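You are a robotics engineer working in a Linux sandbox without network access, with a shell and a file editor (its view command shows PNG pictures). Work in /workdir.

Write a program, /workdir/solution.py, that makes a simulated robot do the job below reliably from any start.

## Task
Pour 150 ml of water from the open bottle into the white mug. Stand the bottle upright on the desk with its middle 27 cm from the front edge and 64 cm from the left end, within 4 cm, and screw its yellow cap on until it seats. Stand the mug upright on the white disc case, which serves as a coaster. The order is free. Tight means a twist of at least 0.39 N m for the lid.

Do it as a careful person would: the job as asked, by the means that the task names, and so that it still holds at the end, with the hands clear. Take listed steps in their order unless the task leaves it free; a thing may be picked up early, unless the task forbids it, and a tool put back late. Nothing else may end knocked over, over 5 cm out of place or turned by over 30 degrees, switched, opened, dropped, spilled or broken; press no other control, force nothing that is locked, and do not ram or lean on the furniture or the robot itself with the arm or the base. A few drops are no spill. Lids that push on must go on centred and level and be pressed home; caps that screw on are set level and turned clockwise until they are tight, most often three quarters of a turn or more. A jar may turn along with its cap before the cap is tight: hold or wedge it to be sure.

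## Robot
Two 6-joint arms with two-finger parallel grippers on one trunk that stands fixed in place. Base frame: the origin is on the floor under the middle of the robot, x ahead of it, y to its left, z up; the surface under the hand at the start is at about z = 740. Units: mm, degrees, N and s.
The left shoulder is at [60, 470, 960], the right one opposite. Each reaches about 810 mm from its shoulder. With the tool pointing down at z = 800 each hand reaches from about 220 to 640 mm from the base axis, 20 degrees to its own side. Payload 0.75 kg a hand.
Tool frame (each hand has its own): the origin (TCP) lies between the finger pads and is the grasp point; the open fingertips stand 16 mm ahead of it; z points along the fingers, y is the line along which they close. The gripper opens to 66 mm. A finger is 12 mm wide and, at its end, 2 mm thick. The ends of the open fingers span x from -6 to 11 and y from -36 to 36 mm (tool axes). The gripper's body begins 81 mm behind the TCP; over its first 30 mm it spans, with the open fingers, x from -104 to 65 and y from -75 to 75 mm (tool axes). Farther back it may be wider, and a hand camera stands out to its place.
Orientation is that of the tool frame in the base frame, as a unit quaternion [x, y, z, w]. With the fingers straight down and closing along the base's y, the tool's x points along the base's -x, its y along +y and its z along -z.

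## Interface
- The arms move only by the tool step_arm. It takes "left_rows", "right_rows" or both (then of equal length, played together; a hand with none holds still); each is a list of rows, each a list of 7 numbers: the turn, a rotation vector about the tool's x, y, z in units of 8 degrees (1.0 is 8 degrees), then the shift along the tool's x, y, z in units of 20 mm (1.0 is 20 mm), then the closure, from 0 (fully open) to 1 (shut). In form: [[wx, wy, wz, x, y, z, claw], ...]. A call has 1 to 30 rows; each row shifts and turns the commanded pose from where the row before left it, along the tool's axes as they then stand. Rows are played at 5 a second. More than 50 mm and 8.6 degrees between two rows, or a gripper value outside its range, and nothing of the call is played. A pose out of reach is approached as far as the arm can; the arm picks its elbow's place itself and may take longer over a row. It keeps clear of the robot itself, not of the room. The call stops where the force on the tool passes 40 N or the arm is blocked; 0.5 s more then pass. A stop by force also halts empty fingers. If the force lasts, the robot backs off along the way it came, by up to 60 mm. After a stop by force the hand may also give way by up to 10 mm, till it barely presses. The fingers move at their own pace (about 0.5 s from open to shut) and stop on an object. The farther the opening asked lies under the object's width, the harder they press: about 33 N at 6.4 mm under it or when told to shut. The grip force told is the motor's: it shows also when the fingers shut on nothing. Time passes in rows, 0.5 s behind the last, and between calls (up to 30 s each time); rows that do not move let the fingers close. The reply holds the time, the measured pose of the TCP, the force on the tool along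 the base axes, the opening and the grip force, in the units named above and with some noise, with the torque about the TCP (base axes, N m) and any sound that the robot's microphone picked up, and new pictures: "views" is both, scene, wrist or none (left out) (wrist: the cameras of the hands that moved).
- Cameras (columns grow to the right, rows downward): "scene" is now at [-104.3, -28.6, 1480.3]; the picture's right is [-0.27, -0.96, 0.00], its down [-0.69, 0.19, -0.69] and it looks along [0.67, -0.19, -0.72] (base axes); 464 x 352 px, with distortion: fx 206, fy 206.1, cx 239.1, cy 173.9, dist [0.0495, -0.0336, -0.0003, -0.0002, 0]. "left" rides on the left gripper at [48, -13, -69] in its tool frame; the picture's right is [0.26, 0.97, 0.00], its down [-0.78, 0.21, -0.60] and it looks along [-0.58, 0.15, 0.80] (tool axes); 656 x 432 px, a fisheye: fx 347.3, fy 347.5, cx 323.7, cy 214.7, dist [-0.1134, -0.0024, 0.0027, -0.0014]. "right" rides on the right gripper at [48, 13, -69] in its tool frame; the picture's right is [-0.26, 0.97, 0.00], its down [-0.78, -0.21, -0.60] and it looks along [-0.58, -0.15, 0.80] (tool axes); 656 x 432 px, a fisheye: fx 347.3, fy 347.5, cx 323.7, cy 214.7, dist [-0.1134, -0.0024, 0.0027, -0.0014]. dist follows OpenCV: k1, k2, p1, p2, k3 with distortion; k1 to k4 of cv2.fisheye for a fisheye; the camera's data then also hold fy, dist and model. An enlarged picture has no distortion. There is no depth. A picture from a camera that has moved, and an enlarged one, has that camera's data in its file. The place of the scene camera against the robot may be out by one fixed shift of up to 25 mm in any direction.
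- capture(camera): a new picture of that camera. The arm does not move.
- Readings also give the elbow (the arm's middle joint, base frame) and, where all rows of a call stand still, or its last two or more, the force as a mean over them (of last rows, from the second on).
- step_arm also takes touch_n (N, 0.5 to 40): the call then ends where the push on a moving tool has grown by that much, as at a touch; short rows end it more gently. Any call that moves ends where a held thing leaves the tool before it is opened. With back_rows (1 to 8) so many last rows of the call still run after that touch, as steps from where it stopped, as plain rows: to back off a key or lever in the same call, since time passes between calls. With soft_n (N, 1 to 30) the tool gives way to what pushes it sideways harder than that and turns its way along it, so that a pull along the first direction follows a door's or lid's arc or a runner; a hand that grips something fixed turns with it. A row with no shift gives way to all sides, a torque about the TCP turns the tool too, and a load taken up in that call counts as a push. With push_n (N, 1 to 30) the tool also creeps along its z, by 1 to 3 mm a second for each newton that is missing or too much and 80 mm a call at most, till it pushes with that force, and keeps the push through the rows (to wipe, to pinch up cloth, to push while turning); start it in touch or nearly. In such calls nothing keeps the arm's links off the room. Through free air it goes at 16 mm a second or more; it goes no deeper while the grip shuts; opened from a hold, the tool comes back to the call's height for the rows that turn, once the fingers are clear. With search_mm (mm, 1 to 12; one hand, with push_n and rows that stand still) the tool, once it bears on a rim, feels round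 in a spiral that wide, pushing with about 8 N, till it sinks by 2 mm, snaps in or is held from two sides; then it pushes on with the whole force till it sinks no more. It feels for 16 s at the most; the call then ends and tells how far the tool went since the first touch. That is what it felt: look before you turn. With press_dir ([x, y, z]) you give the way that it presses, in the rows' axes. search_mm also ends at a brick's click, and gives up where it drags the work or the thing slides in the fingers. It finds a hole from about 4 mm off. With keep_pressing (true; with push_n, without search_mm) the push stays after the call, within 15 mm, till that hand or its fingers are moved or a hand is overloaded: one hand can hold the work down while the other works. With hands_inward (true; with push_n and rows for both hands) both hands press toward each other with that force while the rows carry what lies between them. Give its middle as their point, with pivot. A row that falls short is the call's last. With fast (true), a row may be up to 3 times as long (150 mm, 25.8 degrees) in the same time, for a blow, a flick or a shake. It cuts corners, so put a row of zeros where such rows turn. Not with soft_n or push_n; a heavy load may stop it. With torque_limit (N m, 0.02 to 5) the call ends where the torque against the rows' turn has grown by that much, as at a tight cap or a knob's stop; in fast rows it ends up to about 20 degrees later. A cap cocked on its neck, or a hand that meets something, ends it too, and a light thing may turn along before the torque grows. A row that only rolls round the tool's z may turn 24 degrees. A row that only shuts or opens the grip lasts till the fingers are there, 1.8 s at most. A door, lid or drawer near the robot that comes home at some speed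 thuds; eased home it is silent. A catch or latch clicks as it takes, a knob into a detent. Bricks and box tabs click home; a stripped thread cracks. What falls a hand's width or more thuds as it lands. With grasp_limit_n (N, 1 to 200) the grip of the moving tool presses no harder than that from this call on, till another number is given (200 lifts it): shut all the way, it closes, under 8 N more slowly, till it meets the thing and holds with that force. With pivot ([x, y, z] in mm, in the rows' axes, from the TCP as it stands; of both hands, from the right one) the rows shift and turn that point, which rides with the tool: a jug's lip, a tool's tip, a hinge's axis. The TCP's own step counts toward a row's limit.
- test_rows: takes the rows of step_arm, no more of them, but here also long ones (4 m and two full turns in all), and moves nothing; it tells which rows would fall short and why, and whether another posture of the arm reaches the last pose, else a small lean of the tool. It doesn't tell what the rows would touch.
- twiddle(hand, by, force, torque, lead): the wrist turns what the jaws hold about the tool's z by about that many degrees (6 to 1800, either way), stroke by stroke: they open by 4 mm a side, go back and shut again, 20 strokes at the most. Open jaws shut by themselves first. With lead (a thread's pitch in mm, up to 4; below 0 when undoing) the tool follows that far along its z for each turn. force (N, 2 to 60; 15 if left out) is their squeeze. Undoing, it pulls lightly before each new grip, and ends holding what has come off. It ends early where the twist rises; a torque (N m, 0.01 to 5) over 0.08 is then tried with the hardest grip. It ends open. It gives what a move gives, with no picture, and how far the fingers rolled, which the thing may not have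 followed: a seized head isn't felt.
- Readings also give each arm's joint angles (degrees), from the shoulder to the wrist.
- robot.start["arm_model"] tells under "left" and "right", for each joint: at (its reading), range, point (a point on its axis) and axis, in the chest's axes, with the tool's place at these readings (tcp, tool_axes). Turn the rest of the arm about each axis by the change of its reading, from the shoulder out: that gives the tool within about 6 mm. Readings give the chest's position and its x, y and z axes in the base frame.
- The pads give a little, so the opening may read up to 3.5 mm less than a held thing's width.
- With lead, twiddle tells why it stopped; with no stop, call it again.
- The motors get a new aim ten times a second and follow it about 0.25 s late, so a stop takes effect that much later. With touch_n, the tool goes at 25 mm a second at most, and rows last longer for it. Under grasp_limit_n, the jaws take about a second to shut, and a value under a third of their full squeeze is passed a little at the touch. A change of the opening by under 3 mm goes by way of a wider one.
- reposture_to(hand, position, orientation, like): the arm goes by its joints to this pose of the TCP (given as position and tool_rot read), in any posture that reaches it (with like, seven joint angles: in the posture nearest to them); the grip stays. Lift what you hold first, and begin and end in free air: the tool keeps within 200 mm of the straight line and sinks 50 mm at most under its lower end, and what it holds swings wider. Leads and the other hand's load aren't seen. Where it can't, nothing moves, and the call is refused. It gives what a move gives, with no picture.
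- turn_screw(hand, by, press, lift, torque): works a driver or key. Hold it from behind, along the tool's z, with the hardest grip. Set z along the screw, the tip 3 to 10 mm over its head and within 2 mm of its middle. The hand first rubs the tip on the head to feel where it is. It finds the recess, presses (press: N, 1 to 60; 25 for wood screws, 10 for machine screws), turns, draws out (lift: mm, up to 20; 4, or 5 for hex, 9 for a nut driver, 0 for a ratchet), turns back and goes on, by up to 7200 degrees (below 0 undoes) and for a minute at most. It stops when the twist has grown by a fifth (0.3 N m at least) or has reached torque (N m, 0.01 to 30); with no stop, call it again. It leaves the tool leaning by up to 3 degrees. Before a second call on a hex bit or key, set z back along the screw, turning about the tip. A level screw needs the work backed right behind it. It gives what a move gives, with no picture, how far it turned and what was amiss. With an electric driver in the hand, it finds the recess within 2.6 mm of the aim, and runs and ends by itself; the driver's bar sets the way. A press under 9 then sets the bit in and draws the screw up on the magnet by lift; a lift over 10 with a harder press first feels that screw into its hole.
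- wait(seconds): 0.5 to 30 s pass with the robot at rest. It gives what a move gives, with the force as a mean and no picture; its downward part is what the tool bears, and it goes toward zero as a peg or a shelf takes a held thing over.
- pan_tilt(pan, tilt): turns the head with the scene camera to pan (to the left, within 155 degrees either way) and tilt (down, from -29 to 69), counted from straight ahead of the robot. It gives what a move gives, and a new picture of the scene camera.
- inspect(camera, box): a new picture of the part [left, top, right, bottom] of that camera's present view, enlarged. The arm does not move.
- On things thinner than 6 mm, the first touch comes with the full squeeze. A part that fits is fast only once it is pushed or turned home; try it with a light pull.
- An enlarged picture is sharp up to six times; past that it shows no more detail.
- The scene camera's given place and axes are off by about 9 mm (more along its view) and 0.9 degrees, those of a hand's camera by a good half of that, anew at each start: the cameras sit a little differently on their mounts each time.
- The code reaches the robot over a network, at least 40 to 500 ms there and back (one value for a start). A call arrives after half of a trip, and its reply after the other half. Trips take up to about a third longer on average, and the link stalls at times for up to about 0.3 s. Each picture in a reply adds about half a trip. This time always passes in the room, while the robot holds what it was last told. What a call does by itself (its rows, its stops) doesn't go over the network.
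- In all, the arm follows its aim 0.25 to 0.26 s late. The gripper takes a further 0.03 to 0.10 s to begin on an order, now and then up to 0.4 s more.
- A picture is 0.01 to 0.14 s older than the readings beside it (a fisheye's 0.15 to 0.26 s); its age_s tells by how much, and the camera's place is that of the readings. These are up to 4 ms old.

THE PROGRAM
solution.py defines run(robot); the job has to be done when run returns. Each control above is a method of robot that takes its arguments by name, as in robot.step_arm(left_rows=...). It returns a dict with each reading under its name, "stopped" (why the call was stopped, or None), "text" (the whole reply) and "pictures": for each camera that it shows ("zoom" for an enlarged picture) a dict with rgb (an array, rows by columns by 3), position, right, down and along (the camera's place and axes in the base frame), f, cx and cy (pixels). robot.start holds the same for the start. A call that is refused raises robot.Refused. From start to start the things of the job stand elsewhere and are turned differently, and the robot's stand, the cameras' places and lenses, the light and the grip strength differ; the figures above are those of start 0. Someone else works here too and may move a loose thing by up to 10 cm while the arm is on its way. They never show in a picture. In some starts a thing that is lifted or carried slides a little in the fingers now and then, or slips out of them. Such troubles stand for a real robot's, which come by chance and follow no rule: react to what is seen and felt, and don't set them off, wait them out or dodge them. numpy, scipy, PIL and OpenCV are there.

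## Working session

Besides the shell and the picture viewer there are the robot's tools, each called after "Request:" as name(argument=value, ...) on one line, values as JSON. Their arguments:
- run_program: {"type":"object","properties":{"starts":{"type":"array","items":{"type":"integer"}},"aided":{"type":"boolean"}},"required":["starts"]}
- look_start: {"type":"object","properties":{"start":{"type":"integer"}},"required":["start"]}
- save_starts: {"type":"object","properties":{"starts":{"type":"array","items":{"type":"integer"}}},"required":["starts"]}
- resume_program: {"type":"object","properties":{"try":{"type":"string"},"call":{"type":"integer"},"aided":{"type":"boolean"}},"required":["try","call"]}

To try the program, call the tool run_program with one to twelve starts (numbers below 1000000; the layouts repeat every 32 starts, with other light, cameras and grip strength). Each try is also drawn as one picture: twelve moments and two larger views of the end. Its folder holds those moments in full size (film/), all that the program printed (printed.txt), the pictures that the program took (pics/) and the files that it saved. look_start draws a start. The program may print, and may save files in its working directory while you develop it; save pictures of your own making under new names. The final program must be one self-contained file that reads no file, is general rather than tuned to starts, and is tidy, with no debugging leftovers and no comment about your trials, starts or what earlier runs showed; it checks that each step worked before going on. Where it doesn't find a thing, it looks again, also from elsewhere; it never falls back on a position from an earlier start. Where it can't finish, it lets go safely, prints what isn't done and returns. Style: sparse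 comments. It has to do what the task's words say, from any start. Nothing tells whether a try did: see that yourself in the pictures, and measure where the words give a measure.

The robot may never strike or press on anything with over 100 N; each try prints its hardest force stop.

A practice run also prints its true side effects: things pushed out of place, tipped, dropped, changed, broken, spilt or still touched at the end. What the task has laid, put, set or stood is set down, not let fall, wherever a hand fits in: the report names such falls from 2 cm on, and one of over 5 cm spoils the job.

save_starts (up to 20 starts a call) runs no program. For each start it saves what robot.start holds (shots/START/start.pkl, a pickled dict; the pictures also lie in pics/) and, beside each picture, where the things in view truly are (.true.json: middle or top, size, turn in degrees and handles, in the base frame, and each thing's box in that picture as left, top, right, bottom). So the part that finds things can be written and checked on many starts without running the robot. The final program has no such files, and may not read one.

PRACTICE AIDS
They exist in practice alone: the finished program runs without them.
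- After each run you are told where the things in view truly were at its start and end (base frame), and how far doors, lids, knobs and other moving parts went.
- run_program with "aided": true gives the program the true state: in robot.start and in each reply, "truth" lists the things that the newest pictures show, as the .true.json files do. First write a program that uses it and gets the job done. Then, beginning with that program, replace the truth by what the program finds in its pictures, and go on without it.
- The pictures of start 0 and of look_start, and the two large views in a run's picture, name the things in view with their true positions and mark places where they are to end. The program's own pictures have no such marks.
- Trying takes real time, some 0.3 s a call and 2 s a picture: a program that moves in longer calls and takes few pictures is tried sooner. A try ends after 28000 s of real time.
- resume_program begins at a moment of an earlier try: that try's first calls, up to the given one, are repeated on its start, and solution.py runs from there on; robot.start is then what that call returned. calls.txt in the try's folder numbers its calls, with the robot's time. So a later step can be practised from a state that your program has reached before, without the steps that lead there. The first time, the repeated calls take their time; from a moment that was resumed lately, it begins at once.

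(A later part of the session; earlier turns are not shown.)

```bash
cd /workdir; ls; cat mk.sh
```

```text
__pycache__
arm.py
dbg.py
dev.py
e.py
e2.py
e3.py
e_.py
e_common.py
lib0.py
lib1.py
mk.sh
mont.py
per.py
pics
runs
shots
solution.py
start0
summ.py
t1.py
t10.py
t11.py
t12.py
t13.py
t14.py
t2.py
t3.py
t4.py
t5.py
t6.py
t7.py
t8.py
t9.py
vis.py
cat lib0.py vis.py dbg.py arm.py $1 > solution.py; python3 -m py_compile solution.py; date
```

```bash
cd /workdir; cat lib0.py vis.py
```

```text
import numpy as np
import cv2
from scipy.spatial.transform import Rotation as Rot

UP = np.array([0.0, 0.0, 1.0])


def unit(v):
    v = np.asarray(v, float)
    return v / np.linalg.norm(v, axis=-1, keepdims=True)


def turn(axis, deg):
    return Rot.from_rotvec(unit(axis) * np.radians(deg)).as_matrix()


def spun(w):
    return Rot.from_rotvec(w, degrees=True).as_matrix()


def rotvec(R):
    return Rot.from_matrix(R).as_rotvec(degrees=True)


def attitude(heading, lean, roll=0.0):
    down = np.diag([-1.0, 1.0, -1.0])
    return turn(UP, heading) @ turn([0, 1, 0], -lean) @ down @ turn(UP, roll)


class View:
    def __init__(self, pic):
        self.rgb = pic.get("rgb")
        self.p = np.array(pic["position"], float)
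        self.R = Rot.from_matrix(np.array([pic["right"], pic["down"], pic["along"]], float).T).as_matrix()
        self.K = np.array([[pic["f"], 0, pic["cx"]], [0, pic.get("fy", pic["f"]), pic["cy"]], [0, 0, 1.0]])
        self.model = pic.get("model")
        self.dist = np.array(pic.get("dist", np.zeros(5)), float)
        self.cache = {}

    def blurred(self, sigma):
        sigma = round(sigma, 1)
        if sigma not in self.cache:
            if 0 not in self.cache:
                self.cache[0] = channels(self.rgb)
            self.cache[sigma] = cv2.GaussianBlur(self.cache[0], (0, 0), sigma)
        return self.cache[sigma]

    def shows(self, uv):
        return (uv > 2).all(-1) & (uv < np.array(self.rgb.shape[1::-1]) - 3).all(-1)

    def scale(self, p):
        return np.sqrt(abs(np.linalg.det(self.pixel(p + self.across(p)) - self.pixel(p))))

    def across(self, p):
        z = unit(p - self.p)
        x = unit(np.cross(self.R[:, 1], z))
        return np.array([x, np.cross(z, x)])

    def pixel(self, P):
        P = np.asarray(P, float)
        c = (P.reshape(-1, 3) - self.p) @ self.R
        d = self.dist
        if self.model == "fisheye":
            r = np.maximum(np.hypot(c[:, 0], c[:, 1]), 1e-9)
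            t = np.arctan2(r, c[:, 2])
            t2 = np.minimum(t * t, 2.2)
            xy = c[:, :2] * (t * (1 + t2 * (d[0] + t2 * (d[1] + t2 * (d[2] + t2 * d[3])))) / r)[:, None]
        else:
            xy = c[:, :2] / np.maximum(c[:, 2:], 1e-6)
            r2 = np.minimum((xy ** 2).sum(1, keepdims=True), 2.5)
            xy = xy * (1 + r2 * (d[0] + r2 * d[1]))
        return (xy * np.diag(self.K)[:2] + self.K[:2, 2]).reshape(P.shape[:-1] + (2,))

    def ray(self, uv):
        uv = np.asarray(uv, float)
        pts = uv.reshape(-1, 1, 2)
        if self.model == "fisheye":
            xy = cv2.fisheye.undistortPoints(pts, self.K, self.dist[:4])
        else:
            xy = cv2.undistortPoints(pts, self.K, self.dist)
        return unit(np.c_[xy[:, 0], np.ones(len(xy))] @ self.R.T).reshape(uv.shape[:-1] + (3,))

    def on_level(self, uv, z):
        d = self.ray(uv)
        return self.p + d * ((z - self.p[2]) / d[..., 2:])


class Chain:
    def __init__(self, model, chest):
        self.q0 = np.array(model["at"], float)
        self.range = np.array(model["range"], float)
        self.joints = [i for i in range(7) if self.range[i, 1] > self.range[i, 0]]
        self.point = np.array(model["point"], float) + chest
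        self.axis = np.array(model["axis"], float)
        self.tcp = np.array(model["tcp"], float) + chest
        self.tool = np.array(model["tool_axes"], float).T
        self.shoulder = self.point[1]

    def forward(self, q):
        R, t = np.eye(3), np.zeros(3)
        points, axes = [], []
        for i in self.joints:
            points.append(R @ self.point[i] + t)
            axes.append(R @ self.axis[i])
            Ri = cv2.Rodrigues(unit(self.axis[i]) * np.radians(q[i] - self.q0[i]))[0]
            t = t + R @ (self.point[i] - Ri @ self.point[i])
            R = R @ Ri
        return R @ self.tcp + t, R @ self.tool, np.array(points), np.array(axes)

    def solve(self, p, R, q):
        q = np.array(q, float)
        for _ in range(60):
            pq, Rq, points, axes = self.forward(q)
            e = np.r_[(p - pq) / 200, np.radians(rotvec(R @ Rq.T))]
            if np.linalg.norm(e) < 1e-3:
                return q
            J = np.r_[np.cross(axes, pq - points).T / 200, axes.T]
            dq = np.degrees(J.T @ np.linalg.solve(J @ J.T + 1e-3 * np.eye(6), e))
            q[self.joints] += dq * min(1, 20 / np.abs(dq).max())
            q = np.clip(q, self.range[:, 0], self.range[:, 1])
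        return None


LIGHT, GREEN, YELLOW, ANY = range(4)
FULL = np.array([0.12, 0.15, 0.25, 0.15])


def channels(rgb):
    c = np.log(rgb.astype(np.float32) + 10)
    light = c.mean(-1)
    bright = c[light >= np.percentile(light[::4, ::4], 60)][::7]
    r, g, b = np.moveaxis(c - np.median(bright, axis=0), -1, 0)
    return np.dstack([light, np.maximum(g - np.maximum(r, b), 0), np.maximum(np.minimum(r, g) - b, 0), b - r])


def sample(img, uv):
    flat = np.clip(uv, -9999, 9999).astype(np.float32).reshape(-1, 2)
    n = len(flat)
    flat = np.pad(flat, ((0, -n % 1024), (0, 0))).reshape(-1, 1024, 2)
    out = cv2.remap(img, flat, None, cv2.INTER_LINEAR, borderMode=cv2.BORDER_REPLICATE)
    return out.reshape((-1,) + img.shape[2:])[:n].reshape(uv.shape[:-1] + img.shape[2:])


def line(a, b, inward, kind, n=12):
    a, b = np.asarray(a, float), np.asarray(b, float)
    P = a + (b - a) * np.linspace(0, 1, n)[:, None]
    return np.c_[P, np.tile(np.r_[unit(b - a), unit(inward), kind], (n, 1))]


def arc(r, z, mid, half, inward, kind, n=24):
    a = mid + np.radians(half) * (np.arange(n) + 0.5 - n / 2) * 2 / n
    out = np.c_[np.cos(a), np.sin(a), 0 * a]
    return np.c_[r * out + z * UP, np.cross(UP, out), inward[0] * out + inward[1] * UP, np.full(n, kind)]


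def flanks(r, z0, z1, eye, kind, n=12):
    mid, half = facing(r, eye)
    outs = [along(np.degrees(mid) + s * half) for s in (1, -1)]
    return np.vstack([line(r * o + z0 * UP, r * o + z1 * UP, -o, kind, n) for o in outs])


def facing(r, eye):
    return np.arctan2(eye[1], eye[0]), np.degrees(np.arccos(min(r / np.hypot(*eye[:2]), 0.95)))


def along(heading):
    return np.array([np.cos(np.radians(heading)), np.sin(np.radians(heading)), 0.0])


class Pose:
    def __init__(self, p, R=np.eye(3), score=0.0):
        self.p, self.R, self.score = np.array(p, float), R, score

    def __call__(self, P):
        return np.asarray(P, float) @ self.R.T + self.p

    def local(self, P):
        return (np.asarray(P, float) - self.p) @ self.R

    def __mul__(self, other):
        return Pose(self(other.p), self.R @ other.R)

    def inverse(self):
        return Pose(-self.p @ self.R, self.R.T)

    @property
    def up(self):
        return self.R[:, 2]


def outline(view, shape, pose):
    E = shape(pose.local(view.p))
    P = pose(E[:, :3])
    uv = view.pixel(P)
    t = unit(view.pixel(P + 0.1 * E[:, 3:6] @ pose.R.T) - uv + 1e-9)
    n = np.c_[t[:, 1], -t[:, 0]]
    n *= np.where(((view.pixel(P + 0.1 * E[:, 6:9] @ pose.R.T) - uv) * n).sum(1) < 0, -1, 1)[:, None]
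    return P, uv, n, E[:, 9].astype(int)


def contrast(view, img, uv, n, kind, gap):
    d = sample(img, uv + gap * n) - sample(img, uv - gap * n)
    d[..., ANY] = np.abs(d[..., LIGHT]) + np.abs(d[..., ANY])
    d = np.take_along_axis(d, np.broadcast_to(kind, d.shape[:-1])[..., None], -1)[..., 0]
    return d / FULL[kind] * view.shows(uv)


def search(view, shape, pose, shifts, step):
    P, _, n, kind = outline(view, shape, pose)
    px = max(step * view.scale(P.mean(0)), 1.4)
    img = view.blurred(0.45 * px)
    score = np.concatenate([
        np.clip(contrast(view, img, view.pixel(P + part[:, None]), n, kind, 0.6 * px), -1, 1).mean(1)
        for part in np.array_split(shifts, len(shifts) // 2000 + 1)])
    return score


def fit(views, shape, pose, slack=(30, 30, 30, 6, 6, 0), reaches=(4, 3, 2, 1.2, 0.8)):
    slack = np.maximum(np.array(slack, float), 1e-4)
    total = np.zeros(6)
    pose = Pose(pose.p, pose.R)
    for reach in reaches:
        found = [outline(v, shape, pose) for v in views]
        pivot = np.vstack([f[0] for f in found]).mean(0)
        J, e, w, tol, seen = [], [], [], [], 0
        for view, (P, uv, n, kind) in zip(views, found):
            k = view.scale(pivot)
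            px = max(reach * k, 2.0)
            s = np.linspace(-px, px, 41)
            gap = max(px / 6, 1.0)
            c = contrast(view, view.blurred(0.6 * gap), uv + s[:, None, None] * n, n, kind, gap)
            best = (np.sign(c) * np.sqrt(np.abs(c)) * (1 - 0.25 * (s[:, None] / px) ** 2 * (reach > 1.5))).argmax(0)
            G = np.stack([((view.pixel(P + 0.1 * a) - uv) * n).sum(1) * 10 / k for a in np.eye(3)], 1)
            J.append(np.c_[G, np.radians(np.cross(P - pivot, G))] @ np.kron(np.eye(2), pose.R))
            e.append(s[best] / k)
            w.append(np.clip(c[best, np.arange(len(P))], 0, 1) * (best % 40 > 0))
            tol.append(np.full(len(P), max(reach / 4, 0.6 / k)))
            seen += view.shows(uv).sum()
        J, e, w, tol = np.vstack(J), np.concatenate(e), np.concatenate(w), np.concatenate(tol)
        x = np.zeros(6)
        for widen in (4, 3, 2, 1.5, 1, 1, 1):
            W = w / (1 + ((e - J @ x) / (widen * tol)) ** 2) ** 2 / (3 * tol) ** 2
            x = np.linalg.solve(J.T * W @ J + np.diag(slack ** -2), J.T @ (W * e) - total / slack ** 2)
        total += x
        dR = Rot.from_rotvec(pose.R @ x[3:], degrees=True).as_matrix()
        score = (w * (np.abs(e - J @ x) < 2 * tol)).sum() / max(seen, 30)
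        pose = Pose(pivot + dR @ (pose.p - pivot) + pose.R @ x[:3], dR @ pose.R, score)
    return pose


def grid(*spans):
    axes = [np.arange(-round(half / step), round(half / step) + 1) * step for half, step in spans]
    return np.stack(np.meshgrid(*axes), -1).reshape(-1, len(spans)).astype(float)


def sight_grid(view, p, across, step, deep, deep_step):
    z = unit(p - view.p)
    x = unit(np.cross(view.R[:, 1], z))
    return grid((across, step), (across, step), (deep, deep_step)) @ np.array([x, np.cross(z, x), z])


def finger_shape(width):
    E = []
    for s in (1, -1):
        near, far = np.array([7.5, s * width / 2, 16]), np.array([-2.5, s * width / 2, 16])
        outer = near + [0, s * 1.55, 0]
        inner_run, outer_run = np.array([-0.352, s * 0.096, -1]), np.array([0.199, s * 0.439, -1])
        E += [line(far + inner_run, far + 20 * inner_run, [0, -s, 0], LIGHT),
              line(far + [1, 0, 0], near - [1, 0, 0], [0, -s, 0], LIGHT),
              line(outer + outer_run, outer + 20 * outer_run, [1, 0, 0.3], LIGHT)]
    return lambda eye: np.vstack(E)


LABEL_R, LABEL_LOW, LABEL_HIGH = 32.4, 63.5, 112.4
RING_R, RING_LOW, RING_HIGH = 15.6, 198.1, 201.8


def label_shape(eye):
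    mid, half = facing(LABEL_R, eye)
    half -= 4
    return np.vstack([arc(LABEL_R, LABEL_LOW, mid, half, (0, 1), GREEN, 32),
                      arc(LABEL_R, LABEL_HIGH - 1.3, mid, half, (0, 1), GREEN),
                      arc(LABEL_R, LABEL_HIGH, mid, half, (0, -1), GREEN, 12),
                      flanks(LABEL_R, LABEL_LOW + 1, LABEL_HIGH - 1, eye, ANY, 16)])


def ring_shape(eye):
    mid, half = facing(RING_R, eye)
    return np.vstack([arc(RING_R, RING_LOW, mid, half - 4, (0, 1), YELLOW, 20),
                      arc(RING_R, RING_HIGH, mid, half - 4, (0, -1), YELLOW, 20),
                      flanks(RING_R, RING_LOW + 1, RING_HIGH - 1, eye, YELLOW, 4)])


def bottle_shape(eye):
    return np.vstack([label_shape(eye), ring_shape(eye)])


MUG_R, MUG_H, MUG_WALL = 39.0, 95.0, 3.2
CASE = np.array([125.0, 142.0, 10.0])


def tube_side(C, T, radius, eye, toward, kind):
    n = unit(np.cross(T, C - eye))
    n *= np.sign((n * toward).sum(1))[:, None]
    return np.c_[C + radius * n, T, -n, np.full(len(C), kind)]


def rim_shape(eye):
    E = arc(MUG_R - MUG_WALL / 2, MUG_H - MUG_WALL / 2, 0, 180, (1, 0), LIGHT, 64)
    C, T, out = E[:, :3], E[:, 3:6], E[:, 6:9]
    near = (out * (eye - C)).sum(1) > 0
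    return np.vstack([tube_side(C, T, MUG_WALL / 2, eye, -out, LIGHT)[near],
                      tube_side(C, T, MUG_WALL / 2, eye, out, ANY)[~near],
                      arc(MUG_R - MUG_WALL + 0.3, MUG_H - 1, np.arctan2(-eye[1], -eye[0]), 80, (1, 0), LIGHT)])


def mug_shape(eye):
    return np.vstack([rim_shape(eye), flanks(MUG_R, 8, MUG_H - 6, eye, ANY, 12)])


def case_shape(eye):
    E = []
    for a, b in ((0, 1), (1, 0)):
        for s in (1, -1):
            out, run = s * np.eye(3)[a], np.eye(3)[b] * (CASE[b] / 2 - 3)
            mid = out * (CASE[a] / 2 - 0.5) + CASE[2] * UP
            E.append(line(mid - out * 0.7 - run, mid - out * 0.7 + run, -out, LIGHT, 16))
            if eye @ out > CASE[a] / 2:
                mid = mid - CASE[2] * UP
            E.append(line(mid + out * 0.5 - run, mid + out * 0.5 + run, out, LIGHT, 16))
    return np.vstack(E)


CAP_R, CAP_H = 16.0, 13.0


def cap_shape(eye):
    mid, half = facing(CAP_R, eye)
    return np.vstack([arc(CAP_R - 0.7, CAP_H - 0.4, mid + np.pi, 175 - half, (-1, 0), YELLOW),
                      arc(CAP_R, 0.3, mid, half - 5, (-1, 0), YELLOW),
                      flanks(CAP_R, 1, CAP_H - 2, eye, YELLOW, 4)])


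def collar_shape(eye):
    mid = np.arctan2(eye[1], eye[0])
    return np.vstack([arc(RING_R - 0.2, RING_LOW + 0.5, mid, 85, (-1, 0), YELLOW, 36),
                      arc(RING_R - 1.1, RING_HIGH, mid, 85, (1, 0), YELLOW, 36)])
```

```bash
cd /workdir; cat per.py dbg.py arm.py
```

```text
def best(view, shape, pose, shifts, step):
    score = search(view, shape, pose, shifts, step)
    return Pose(pose.p + shifts[score.argmax()], pose.R, score.max())


def find_edge(view, mid, inward, half):
    run = half * np.cross(UP, inward)
    shape = lambda eye: line(-run, run, inward, LIGHT, 60)
    shifts = grid((130, 2)) * inward
    found = max((best(view, shape, Pose(mid, turn(UP, a)), shifts, 3) for a in range(-12, 13)), key=lambda f: f.score)
    return fit([view], shape, found, (5, 5, 0, 0, 0, 1), (4, 3))


def find_case(view, middle, span):
    light = view.blurred(0.5)[..., LIGHT]
    lines = np.clip(cv2.morphologyEx(light, cv2.MORPH_BLACKHAT, np.ones((5, 5))) / 0.25, 0, 1)
    dark = np.float32(light < np.percentile(light, 75) - 0.45)
    maps = cv2.GaussianBlur(np.dstack([lines, dark]), (0, 0), 0.8)
    steps = np.arange(-span - 90, span + 90, 2.0)
    cells = np.stack(np.broadcast_arrays(steps[:, None], steps, CASE[2]), -1)
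    a, b = (CASE[:2] / 4).round().astype(int) * 2
    border = np.zeros((a + 9, b + 9), np.float32)
    border[:], border[3:-3, 3:-3], border[6:-6, 6:-6], border[9:-9, 9:-9] = -0.5, 1, -0.5, 0
    found = []
    for yaw in range(-90, 90, 3):
        frame = Pose(middle, turn(UP, yaw))
        top = sample(maps, view.pixel(frame(cells)))
        score = cv2.filter2D(top[..., 0], -1, border) / (6 * (a + b)) - 0.5 * cv2.blur(top[..., 1], (b, a))
        found.append(Pose(frame(cells.reshape(-1, 3)[score.argmax()] - CASE[2] * UP), frame.R, score.max()))
    return max(found, key=lambda f: f.score)


def handle_scores(view, mug, yaws):
    a = np.radians(np.linspace(-55, 80, 16))
    middle, run = np.c_[44 + 27 * np.cos(a), 0 * a, 51 + 27 * np.sin(a)], np.c_[-np.sin(a), 0 * a, np.cos(a)]
    img = view.blurred(max(0.9 * view.scale(mug.p), 0.7))
    read = lambda P: sample(img, view.pixel(mug(P)))[..., [LIGHT, ANY]]
    eye = mug.local(view.p)
    glaze = np.median(read(arc(MUG_R - 1.5, MUG_H, 0, 180, (1, 0), 0)[:, :3]), axis=0)
    scores = []
    for yaw in yaws:
        C, T = middle @ turn(UP, yaw).T, run @ turn(UP, yaw).T
        n = unit(np.cross(T, C - eye))
        path = C[:, None] + np.arange(2, 90, 3)[:, None] * unit(eye - C)[:, None]
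        open_view = ~((np.hypot(path[..., 0], path[..., 1]) < MUG_R + 3) & (path[..., 2] < MUG_H + 3)).any(1)
        step = [np.abs(read(C + s * 7.5 * n) - read(C + s * 3.5 * n)) @ [1, 2] for s in (1, -1)]
        rough = np.abs(read(C + 3 * T) - read(C - 3 * T)) @ [1, 2]
        alike = np.exp(-(((read(C) - glaze) / [0.5, 0.06]) ** 2).sum(1))
        evidence = np.clip((np.sqrt(step[0] * step[1]) - rough) / 0.1, -0.3, 1) * alike
        scores.append((evidence * open_view).sum() / len(a) + 0.15 * (1 - open_view.mean()))
    return np.array(scores)


def waterline(view, mug):
    eye = mug.local(view.p)
    heights = np.arange(4, MUG_H - 8, 0.5)
    wall = arc(MUG_R - MUG_WALL, 0, np.arctan2(-eye[1], -eye[0]), 55, (1, 0), 0, 56)[:, :3] + heights[:, None, None] * UP
    gate = wall + (eye - wall) * (MUG_H - wall[..., 2:]) / (eye[2] - wall[..., 2:])
    c = sample(view.blurred(0.8), view.pixel(mug(wall)))
    seen = np.hypot(gate[..., 0], gate[..., 1]) < MUG_R - MUG_WALL - 1.5
    step = c[:-5] - c[5:]
    vote = np.minimum(np.clip(step[..., ANY] / 0.04, -1, 1), np.clip(-step[..., LIGHT] / 0.06, -1, 1)) * seen[:-5]
    score = vote.sum(1) / np.maximum(seen[:-5].sum(1), 20)
    near = np.abs(np.arange(len(score)) - score.argmax()) <= 4
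    weight = np.maximum(score - 0.5 * score.max(), 1e-9) * near
    return (heights[:-5] + 1.25) @ weight / weight.sum(), score.max()


import json, pickle
np.set_printoptions(precision=1, suppress=True, linewidth=250)
_n = [0]
def log(*a):
    with open('log.txt', 'a') as f:
        print(*[round(x, 2) if isinstance(x, float) else x for x in a], file=f)
def keep(view, arm=None):
    _n[0] += 1
    view.n = _n[0]
    with open('v%03d.pkl' % _n[0], 'wb') as f:
        pickle.dump(dict(png=cv2.imencode('.png', view.rgb)[1], p=view.p, R=view.R, K=view.K, model=view.model, dist=view.dist, side=arm and arm.side, tool=arm and (arm.pose.p, arm.pose.R, arm.width)), f)
    log('  view', _n[0], arm and arm.side)
def true(r):
    return {t['name']: np.array(t['centre']) for t in r['truth'] if 'centre' in t}
import os
class Tape:
    def __init__(s, robot, src=None, upto=0):
        s.robot, s.src, s.upto, s.n = robot, src and '/workdir/runs/' + src, upto, 0
        s.Refused = robot.Refused if robot else KeyError
        os.makedirs('tape', exist_ok=True)
        s.start = s.io('start', lambda: robot.start)
    def io(s, name, f):
        code = lambda r, g: {**r, 'pictures': {k: {**p, 'rgb': g(p['rgb'])} for k, p in (r.get('pictures') or {}).items()}}
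        if s.src and s.n <= s.upto:
            was, r = pickle.load(open(f'{s.src}/tape/{s.n:03d}.pkl', 'rb'))
            assert was == name, (s.n, was, name)
            out = code(r, lambda b: cv2.imdecode(b, 1))
        else:
            out = f(); r = code(out, lambda a: cv2.imencode('.png', a)[1])
        pickle.dump((name, r), open(f'tape/{s.n:03d}.pkl', 'wb'))
        Tape.n = s.n; s.n += 1
        return out
    def __getattr__(s, name):
        return lambda **k: s.io(name, lambda: getattr(s.robot, name)(**k))
def tru(r, *names):
    for t in r.get('truth', []):
        if any(n in t['name'] for n in names): log('   TRUE', *t.values())
def said(r):
    skip=('time_s','left_','right_','chest','head pan','left joints allow','right joints allow')
    return ' | '.join(l for l in r['text'].split('\n') if l.strip() and not l.startswith(skip))


class Arm:
    def __init__(self, robot, side):
        self.robot, self.side = robot, side
        self.chain = Chain(robot.start["arm_model"][side], np.array(robot.start["chest position"]))
        self.take(robot.start)
        self.aim = self.goal = self.pose
        self.claw = 0.0
        self.lens = robot.start["pictures"][side]
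        view = View(self.lens)
        self.told = self.mount = self.pose.inverse() * Pose(view.p, view.R)

    def take(self, reply):
        s = self.side
        self.reply = reply
        self.pose = Pose(reply[s + "_position"], Rot.from_quat(reply[s + "_tool_rot"]).as_matrix())
        self.q = np.array(reply[s + "_joint angles"], float)
        self.width = reply[s + "_width"]
        self.force = np.array(reply[s + "_ft_force"])
        return reply

    def heading(self, p):
        v = np.asarray(p)[:2] - self.chain.shoulder[:2]
        return np.degrees(np.arctan2(v[1], v[0]))

    def step(self, rows, **options):
        rows = [[float(x) for x in row] for row in rows]
        for i in range(0, len(rows), 30):
            self.take(self.robot.step_arm(**{self.side + "_rows": rows[i:i + 30]}, **options))
            stopped = self.reply["stopped"] or next((k for k in self.reply if "out of reach" in k), None)
            if stopped:
                return stopped

    def follow(self, poses, rest=0, **options):
        rows, last = [], self.aim
        for pose in poses:
            rows.append([*(rotvec(last.R.T @ pose.R) / 8), *(last.local(pose.p) / 20), self.claw])
            last = pose
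        stopped = self.step(rows + [[0] * 6 + [self.claw]] * rest, **options)
        self.aim = last
        if stopped:
            self.aim = self.goal = self.pose
        log(self.side, 't', self.reply['time_s'], 'goal', self.goal.p, 'err', self.pose.p - self.goal.p, rotvec(self.pose.R @ self.goal.R.T), 'F', self.force, 'q', self.q[[0,1,3,4,5,6]].round(), 'w', self.width, said(self.reply))
        return stopped

    def through(self, poses, speed=25, spin=6, rest=0, exact=None, **options):
        far = np.linalg.norm(poses[-1].p - self.goal.p) > 100
        shift, twist = (np.zeros(3), np.eye(3)) if far else (self.aim.p - self.goal.p, self.aim.R @ self.goal.R.T)
        self.goal = poses[-1]
        steps, a = [], self.aim
        for b in (Pose(b.p + shift, twist @ b.R) for b in poses):
            w, d = rotvec(b.R @ a.R.T), b.p - a.p
            n = int(max(1, np.ceil(np.linalg.norm(d) / speed), np.ceil(np.linalg.norm(w) / spin)))
            steps += [Pose(a.p + d * t, spun(w * t) @ a.R) for t in np.arange(1, n + 1) / n]
            a = b
        stopped = self.follow(steps, rest or (2 if exact else 0), **options)
        return stopped or (self.trim(exact) if exact else None)

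    def go(self, p, R=None, **options):
        return self.through([Pose(p, self.goal.R if R is None else R)], **options)

    def swing(self, p, R):
        self.take(self.robot.reposture_to(hand=self.side, position=[float(x) for x in p],
                                          orientation=[float(x) for x in Rot.from_matrix(R).as_quat()],
                                          like=[40, 20, 0, 100, 0, 0, 0]))
        self.aim = self.goal = Pose(p, R)
        log(self.side, 'swing t', self.reply['time_s'], 'goal', self.goal.p, 'err', self.pose.p - self.goal.p, rotvec(self.pose.R @ self.goal.R.T), 'q', self.q[[0,1,3,4,5,6]].round(), said(self.reply))

    def trim(self, tolerance):
        for _ in range(7):
            d, w = self.goal.p - self.pose.p, rotvec(self.goal.R @ self.pose.R.T)
            if np.linalg.norm(d) < tolerance and np.linalg.norm(w) < 0.6 * tolerance:
                break
            aim = Pose(self.aim.p + np.clip(0.8 * d, -8, 8), spun(np.clip(0.6 * w, -2, 2)) @ self.aim.R)
            if np.linalg.norm(aim.p - self.goal.p) > 30:
                break
            stopped = self.follow([aim], 2)
            if stopped:
                return stopped

    def grip(self, opening, **options):
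        self.claw = float(np.clip(1 - opening / 66, 0, 1))
        return self.follow([], 6, **options)

    def look(self, points=None, margin=15):
        if points is None:
            pic = self.robot.capture(camera=self.side)["pictures"][self.side]
        else:
            view, eye = View(self.lens), self.pose * self.mount
            view.p, view.R = eye.p, eye.R
            pic = enlarge(self.robot, self.side, view, points, margin)
        view = View(pic)
        self.pose = Pose(view.p, view.R) * self.told.inverse()
        eye = self.pose * self.mount
        view.p, view.R = eye.p, eye.R
        keep(view, self)
        return view

    def calibrate(self):
        view = self.look(self.pose([[0, 42, 10], [0, -42, 10]]), 14)
        shape = finger_shape(self.width)
        shifts = grid((16, 1.2), (16, 1.2), (16, 2)) @ view.R.T
        found = Pose(self.pose.p + shifts[search(view, shape, self.pose, shifts, 1.2).argmax()], self.pose.R)
        found = fit([view], shape, found, (9, 9, 9, 0.5, 0.5, 0.5), (2, 1.5, 1, 0.6, 0.4))
        mount = found.inverse() * Pose(view.p, view.R)
        log('calib', self.side, found.score, mount.p - self.told.p, rotvec(mount.R @ self.told.R.T))
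        self.mount = mount
        return found.score


def enlarge(robot, camera, view, points, margin):
    points = np.asarray(points, float).reshape(-1, 3)
    uv = view.pixel((points[:, None] + margin * np.vstack([np.eye(3), -np.eye(3)])).reshape(-1, 3))
    size = np.array(view.rgb.shape[1::-1], float)
    half = np.minimum(np.maximum(np.ptp(uv, axis=0), size / 6), size) / 2
    mid = np.clip((uv.min(0) + uv.max(0)) / 2, half, size - half)
    return robot.inspect(camera=camera, box=[float(x) for x in (*(mid - half), *(mid + half))])["pictures"]["zoom"]
```

```bash
cd /workdir; cat e_common.py e2.py e3.py
```

```text
def see_bottle(arm,guess,wide):
    v=arm.look(guess([[0,0,60],[0,0,205]]),35+wide)
    pose=guess
    if wide:
        S=sight_grid(v,guess([0,0,90]),wide,2,wide*.6,10); sc=search(v,label_shape,pose,S,2)
        pose=fit([v],label_shape,Pose(pose.p+S[sc.argmax()],pose.R))
    pose=fit([v],bottle_shape,pose,reaches=(5,4,3,2,1.2,.8))
    log('bottle',pose.p,pose.up*57.3,pose.score,'in tool',arm.pose.local(pose([0,0,pose.local(arm.pose.p)[2]])),pose.local(arm.pose.p)[2])
    return pose
def upright(up): return Rot.align_vectors([up],[UP])[0].as_matrix()
def scene_look(robot,P,margin):
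    v=View(robot.capture(camera='scene')['pictures']['scene']) if not hasattr(scene_look,'v') else scene_look.v
    scene_look.v=v
    z=View(enlarge(robot,'scene',v,P,margin)); keep(z); return z
def grasp_bottle(A,B,h,lean=80,zg=95):
    A.swing(B.p-100*along(h)+270*UP,attitude(h,lean))
    A.go(B.p-95*along(h)+115*UP,rest=6)
    B=see_bottle(A,B,40)
    def at(back,z):
        tilt=upright(B.up)
        R=tilt@attitude(h,lean)
        return B.p+tilt@(z*UP-back*along(h))-2.5*R[:,0],R
    A.go(*at(60,110),speed=10,exact=2); B=see_bottle(A,B,6)
    A.go(*at(60,165),speed=10); A.go(*at(0,165),speed=6,exact=1.5)
    A.go(*at(0,135),speed=4,exact=1.5); B=see_bottle(A,B,0)
    A.go(*at(0,zg),speed=4,exact=1)
    A.grip(0,grasp_limit_n=8); A.grip(0,grasp_limit_n=200)
    B=see_bottle(A,B,0)
    return B
def move_mug(robot,L,M,yaw,C,lean):
    h=L.heading(M)
    L.go(M-85*along(h)+200*UP,attitude(h,5),rest=6)
    v=L.look([M,M+95*UP],85); p=Pose(M);S=sight_grid(v,M+95*UP,40,2,20,10);p.p+=S[search(v,rim_shape,p,S,2).argmax()]
    p=fit([v],mug_shape,p); log('mug',p.p,p.up*57.3,p.score)
    s=1 if along(yaw)@along(h+90)<0 else -1
    h=L.heading(M+s*35*along(h+90)); t=upright(p.up); R=t@attitude(h,lean)
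    depth=20; run=depth/np.tan(np.radians(90-lean-15)); sag=35-np.sqrt(35**2-(run/2+4)**2)
    tip=p.p+t@((95-depth)*UP+s*(37-sag/2)*along(h+90)+(run/2-3)*along(h))
    g=tip-R@[7.5,0,16]
    L.claw=1-44/66
    L.go(g+45*UP,R,exact=2); L.go(g,speed=6,exact=2); L.look()
    L.grip(0,grasp_limit_n=200); scene_look(robot,[M+50*UP],90); log(true(L.reply))
    L.go(g+28*UP,speed=6,exact=2); scene_look(robot,[M+50*UP],90); L.look()
    log([t for t in robot.wait(seconds=1)['truth'] if t['name']=='mug'])
    dh=turn(UP,L.heading(C)-L.heading(M)); g2=p.p+[*(C-M)[:2],10]+dh@(g-p.p)
    L.go(g2+18*UP,dh@R,speed=10,exact=2); scene_look(robot,[C+50*UP],90)
    log([t for t in robot.wait(seconds=1)['truth'] if t['name']=='mug'])
    L.go(g2-12*UP,speed=2,touch_n=6); log(L.reply['text']); scene_look(robot,[C+50*UP],90)
    log([t for t in robot.wait(seconds=1)['truth'] if t['name']=='mug'])
    L.grip(44); L.go(L.goal.p+50*UP-10*along(h),speed=6); L.go(L.goal.p-150*along(h)+100*UP)
def run(robot):
    st=pickle.load(open('/workdir/shots/2/start.pkl','rb'))
    now=robot.start
    robot=Tape(robot); robot.start={**st,**{k:v for k,v in now.items() if k!='pictures'}}
    A=Arm(robot,'right'); L=Arm(robot,'left'); A.claw=1
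    for a in (A,L):
        s0=Pose(st[a.side+'_position'],Rot.from_quat(st[a.side+'_tool_rot']).as_matrix()); v=View(a.lens)
        a.told=a.mount=s0.inverse()*Pose(v.p,v.R)
    A.mount=Pose(A.told.p+[-9.9,.3,-.7],A.told.R); L.mount=Pose(L.told.p+[2,-.5,-2.8],L.told.R); L.claw=1-44/66
    M=np.array([555,8,750.]); h=50
    held=Pose([2.5,0,0])*Pose([0,0,0],attitude(0,80).T)*Pose([0,0,-95])
    def tool(th,lipz,back=12):
        R=turn(along(h),th)@turn(UP,h)
        lip=M+lipz*UP+back*along(h+90)
        return Pose(lip-R@[0,-11,213],R)*held.inverse()
    L.go([580,130,1010],attitude(-35,8))
    L.look([M+70*UP],70)
    A.go(A.pose.p+30*UP,speed=6)
    A.go([400,20,875],attitude(h+5,80),speed=12)
    A.through([tool(0,235,150)],speed=12)
    scene_look(robot,[M+60*UP],55)
    A.through([tool(20,225,105),tool(40,190,50),tool(55,160,20),tool(72,135)],speed=8,spin=3,exact=2)
    for th in range(76,92,2):
        A.through([tool(th,np.interp(th,[72,88],[135,120]))],speed=3,spin=.5,rest=3)
        L.look([M+70*UP],70)
        A.trim(3)
        log(th,A.reply['text'].split('head pan')[1]); tru(robot.wait(seconds=3),'bottle')
        scene_look(robot,[M+70*UP],55); L.look([M+70*UP],70)
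    A.through([tool(72,140),tool(55,160,20),tool(40,190,50),tool(20,225,105),tool(0,235,150)],speed=8,spin=3)
    scene_look(robot,[M+70*UP],55); L.look([M+70*UP],70)
    A.go([400,20,875],attitude(h+5,80),speed=12)
    A.go([392,-126,875],attitude(46,80),speed=12)
    d=A.pose.R.T@-UP
    A.follow([],15,push_n=4,press_dir=list(d)); log(A.reply['text']); tru(robot.wait(seconds=.5),'bottle','mug')
    scene_look(robot,[[392,-126,850]],120)
def run(robot):
    st=pickle.load(open('/workdir/shots/2/start.pkl','rb'))
    now=robot.start
    robot=Tape(robot,'014_start2',114); now=robot.start; robot.start={**st,**{k:v for k,v in now.items() if k!='pictures'}}
    A=Arm(robot,'right'); L=Arm(robot,'left'); A.claw=1
    for a in (A,L):
        s0=Pose(st[a.side+'_position'],Rot.from_quat(st[a.side+'_tool_rot']).as_matrix()); v=View(a.lens)
        a.told=a.mount=s0.inverse()*Pose(v.p,v.R)
    A.mount=Pose(A.told.p+[-9.9,.3,-.7],A.told.R); L.mount=Pose(L.told.p+[2,-.5,-2.8],L.told.R); L.claw=1-44/66
    L.go([380,230,1040],attitude(-45,8))
    A.go(A.pose.p+35*UP,speed=6); A.go([425,-105,870],speed=8)
    A.follow([],15,push_n=4,press_dir=list(A.pose.R.T@-UP)); A.aim=A.goal=A.pose; tru(robot.wait(seconds=.5),'bottle')
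    A.follow([],5); A.grip(66); tru(A.reply,'bottle'); A.look()
    A.go(A.pose.p+85*UP,speed=5); tru(robot.wait(seconds=.5),'bottle'); A.go(A.goal.p-70*along(46)+20*UP,speed=8)
    A.go([370,-180,1040]); A.swing([310,-300,1050],attitude(35,0)); r=robot.wait(seconds=.5); tru(r,'bottle')
    B=Pose([425,-103,740]); L.grip(66)
    BL=grasp_bottle(L,B,L.heading(B.p),zg=85); tru(robot.wait(seconds=.5),'bottle')
    C=Pose([310,-200,740]); h=-45
    A.swing(C.p+[-10,-10,290],attitude(h,0)); A.go(C.p+[-10,-10,110],speed=12,exact=3)
    def see_cap(C,wide):
        v=A.look(C([[0,0,6]]),22+wide)
        if wide:
            S=sight_grid(v,C.p,wide,1.5,wide*.7,4); C=Pose(C.p+S[search(v,cap_shape,C,S,1.5).argmax()],C.R)
        C=fit([v],cap_shape,C,reaches=(3,2,1.2,.8,.5)); log('cap',C.p,C.up*57.3,C.score,A.pose.local(C.p)); return C
    C=see_cap(C,35); A.look()
    A.go(C.p+55*UP,speed=8,exact=1.5); C=see_cap(C,6)
    A.grip(48)
    A.go(C.p+36*UP,speed=4,exact=1); C=see_cap(C,3)
    A.go(C.p+19*UP,speed=3,exact=1); C=see_cap(C,3); scene_look(robot,[C.p],70)
    A.grip(0,grasp_limit_n=20); C=see_cap(C,3); tru(A.reply,'lid')
    A.go(A.goal.p+60*UP,speed=8); see_cap(Pose(A.pose([0,0,19])),3); tru(A.reply,'lid')
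    A.go(A.goal.p+[0,0,200],speed=15); A.go([425,-103,1000],attitude(45,0),speed=12,exact=3); A.look()
    tru(A.reply,'lid','bottle'); L.look(); scene_look(robot,[[425,-103,950]],70)
    A.look([[425,-103,940],[425,-103,800]],50)
    N=Pose([423,-99,740])
    def see_neck(N,wide):
        v=A.look(N([[0,0,200]]),22+wide)
        S=sight_grid(v,N([0,0,200]),wide,.8,wide,2); N=Pose(N.p+S[search(v,collar_shape,N,S,.8).argmax()])
        N=fit([v],collar_shape,N,(10,10,10,1,1,0),(1.5,1,.7,.5)); log('neck',N([0,0,200]),N.score,A.pose.local(N([0,0,213]))); return N
    cap=see_cap(Pose(A.pose([0,0,19])),3); inhand=A.pose.local(cap.p)
    N=see_neck(N,15)
    for gap in (20,8):
        A.go(N([0,0,213+gap])-A.goal.R@inhand,speed=4,exact=1); N=see_neck(N,4); tru(A.reply,'lid','bottle')
    A.go(N([0,0,213+3])-A.goal.R@inhand,speed=2,exact=1); tru(robot.wait(seconds=.5),'lid','bottle')
    A.follow([],5,push_n=3); scene_look(robot,[[425,-103,950]],40); tru(A.reply,'lid','bottle'); A.look(N([[0,0,205]]),25)
    A.follow([],5,push_n=8,search_mm=4); scene_look(robot,[[425,-103,950]],40); tru(robot.wait(seconds=.5),'lid','bottle'); A.look(N([[0,0,205]]),25)
    A.aim=A.goal=A.pose
    def roll(deg,rate,**o):
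        n=int(np.ceil(abs(deg)/rate)); st=A.through([Pose(A.goal.p,A.goal.R@turn(UP,deg*(i+1)/n)) for i in range(n)],spin=24,**o)
        log('   torque',*A.reply['right_ft_torque'],'|',*A.reply['left_ft_torque'],A.reply['right_finger_force']); tru(A.reply,'lid','bottle'); return st
    for k in range(3):
        A.grip(42); roll(-150-A.q[6],20); A.grip(0,grasp_limit_n=200)
        for i in range(6):
            st=roll(50,5,torque_limit=.6); A.look(N([[0,0,205]]),25); tru(A.reply,'lid'); tru(robot.wait(seconds=.5),'lid','bottle')
            if st: break
        if st: break
    scene_look(robot,[[425,-103,950]],40)
```

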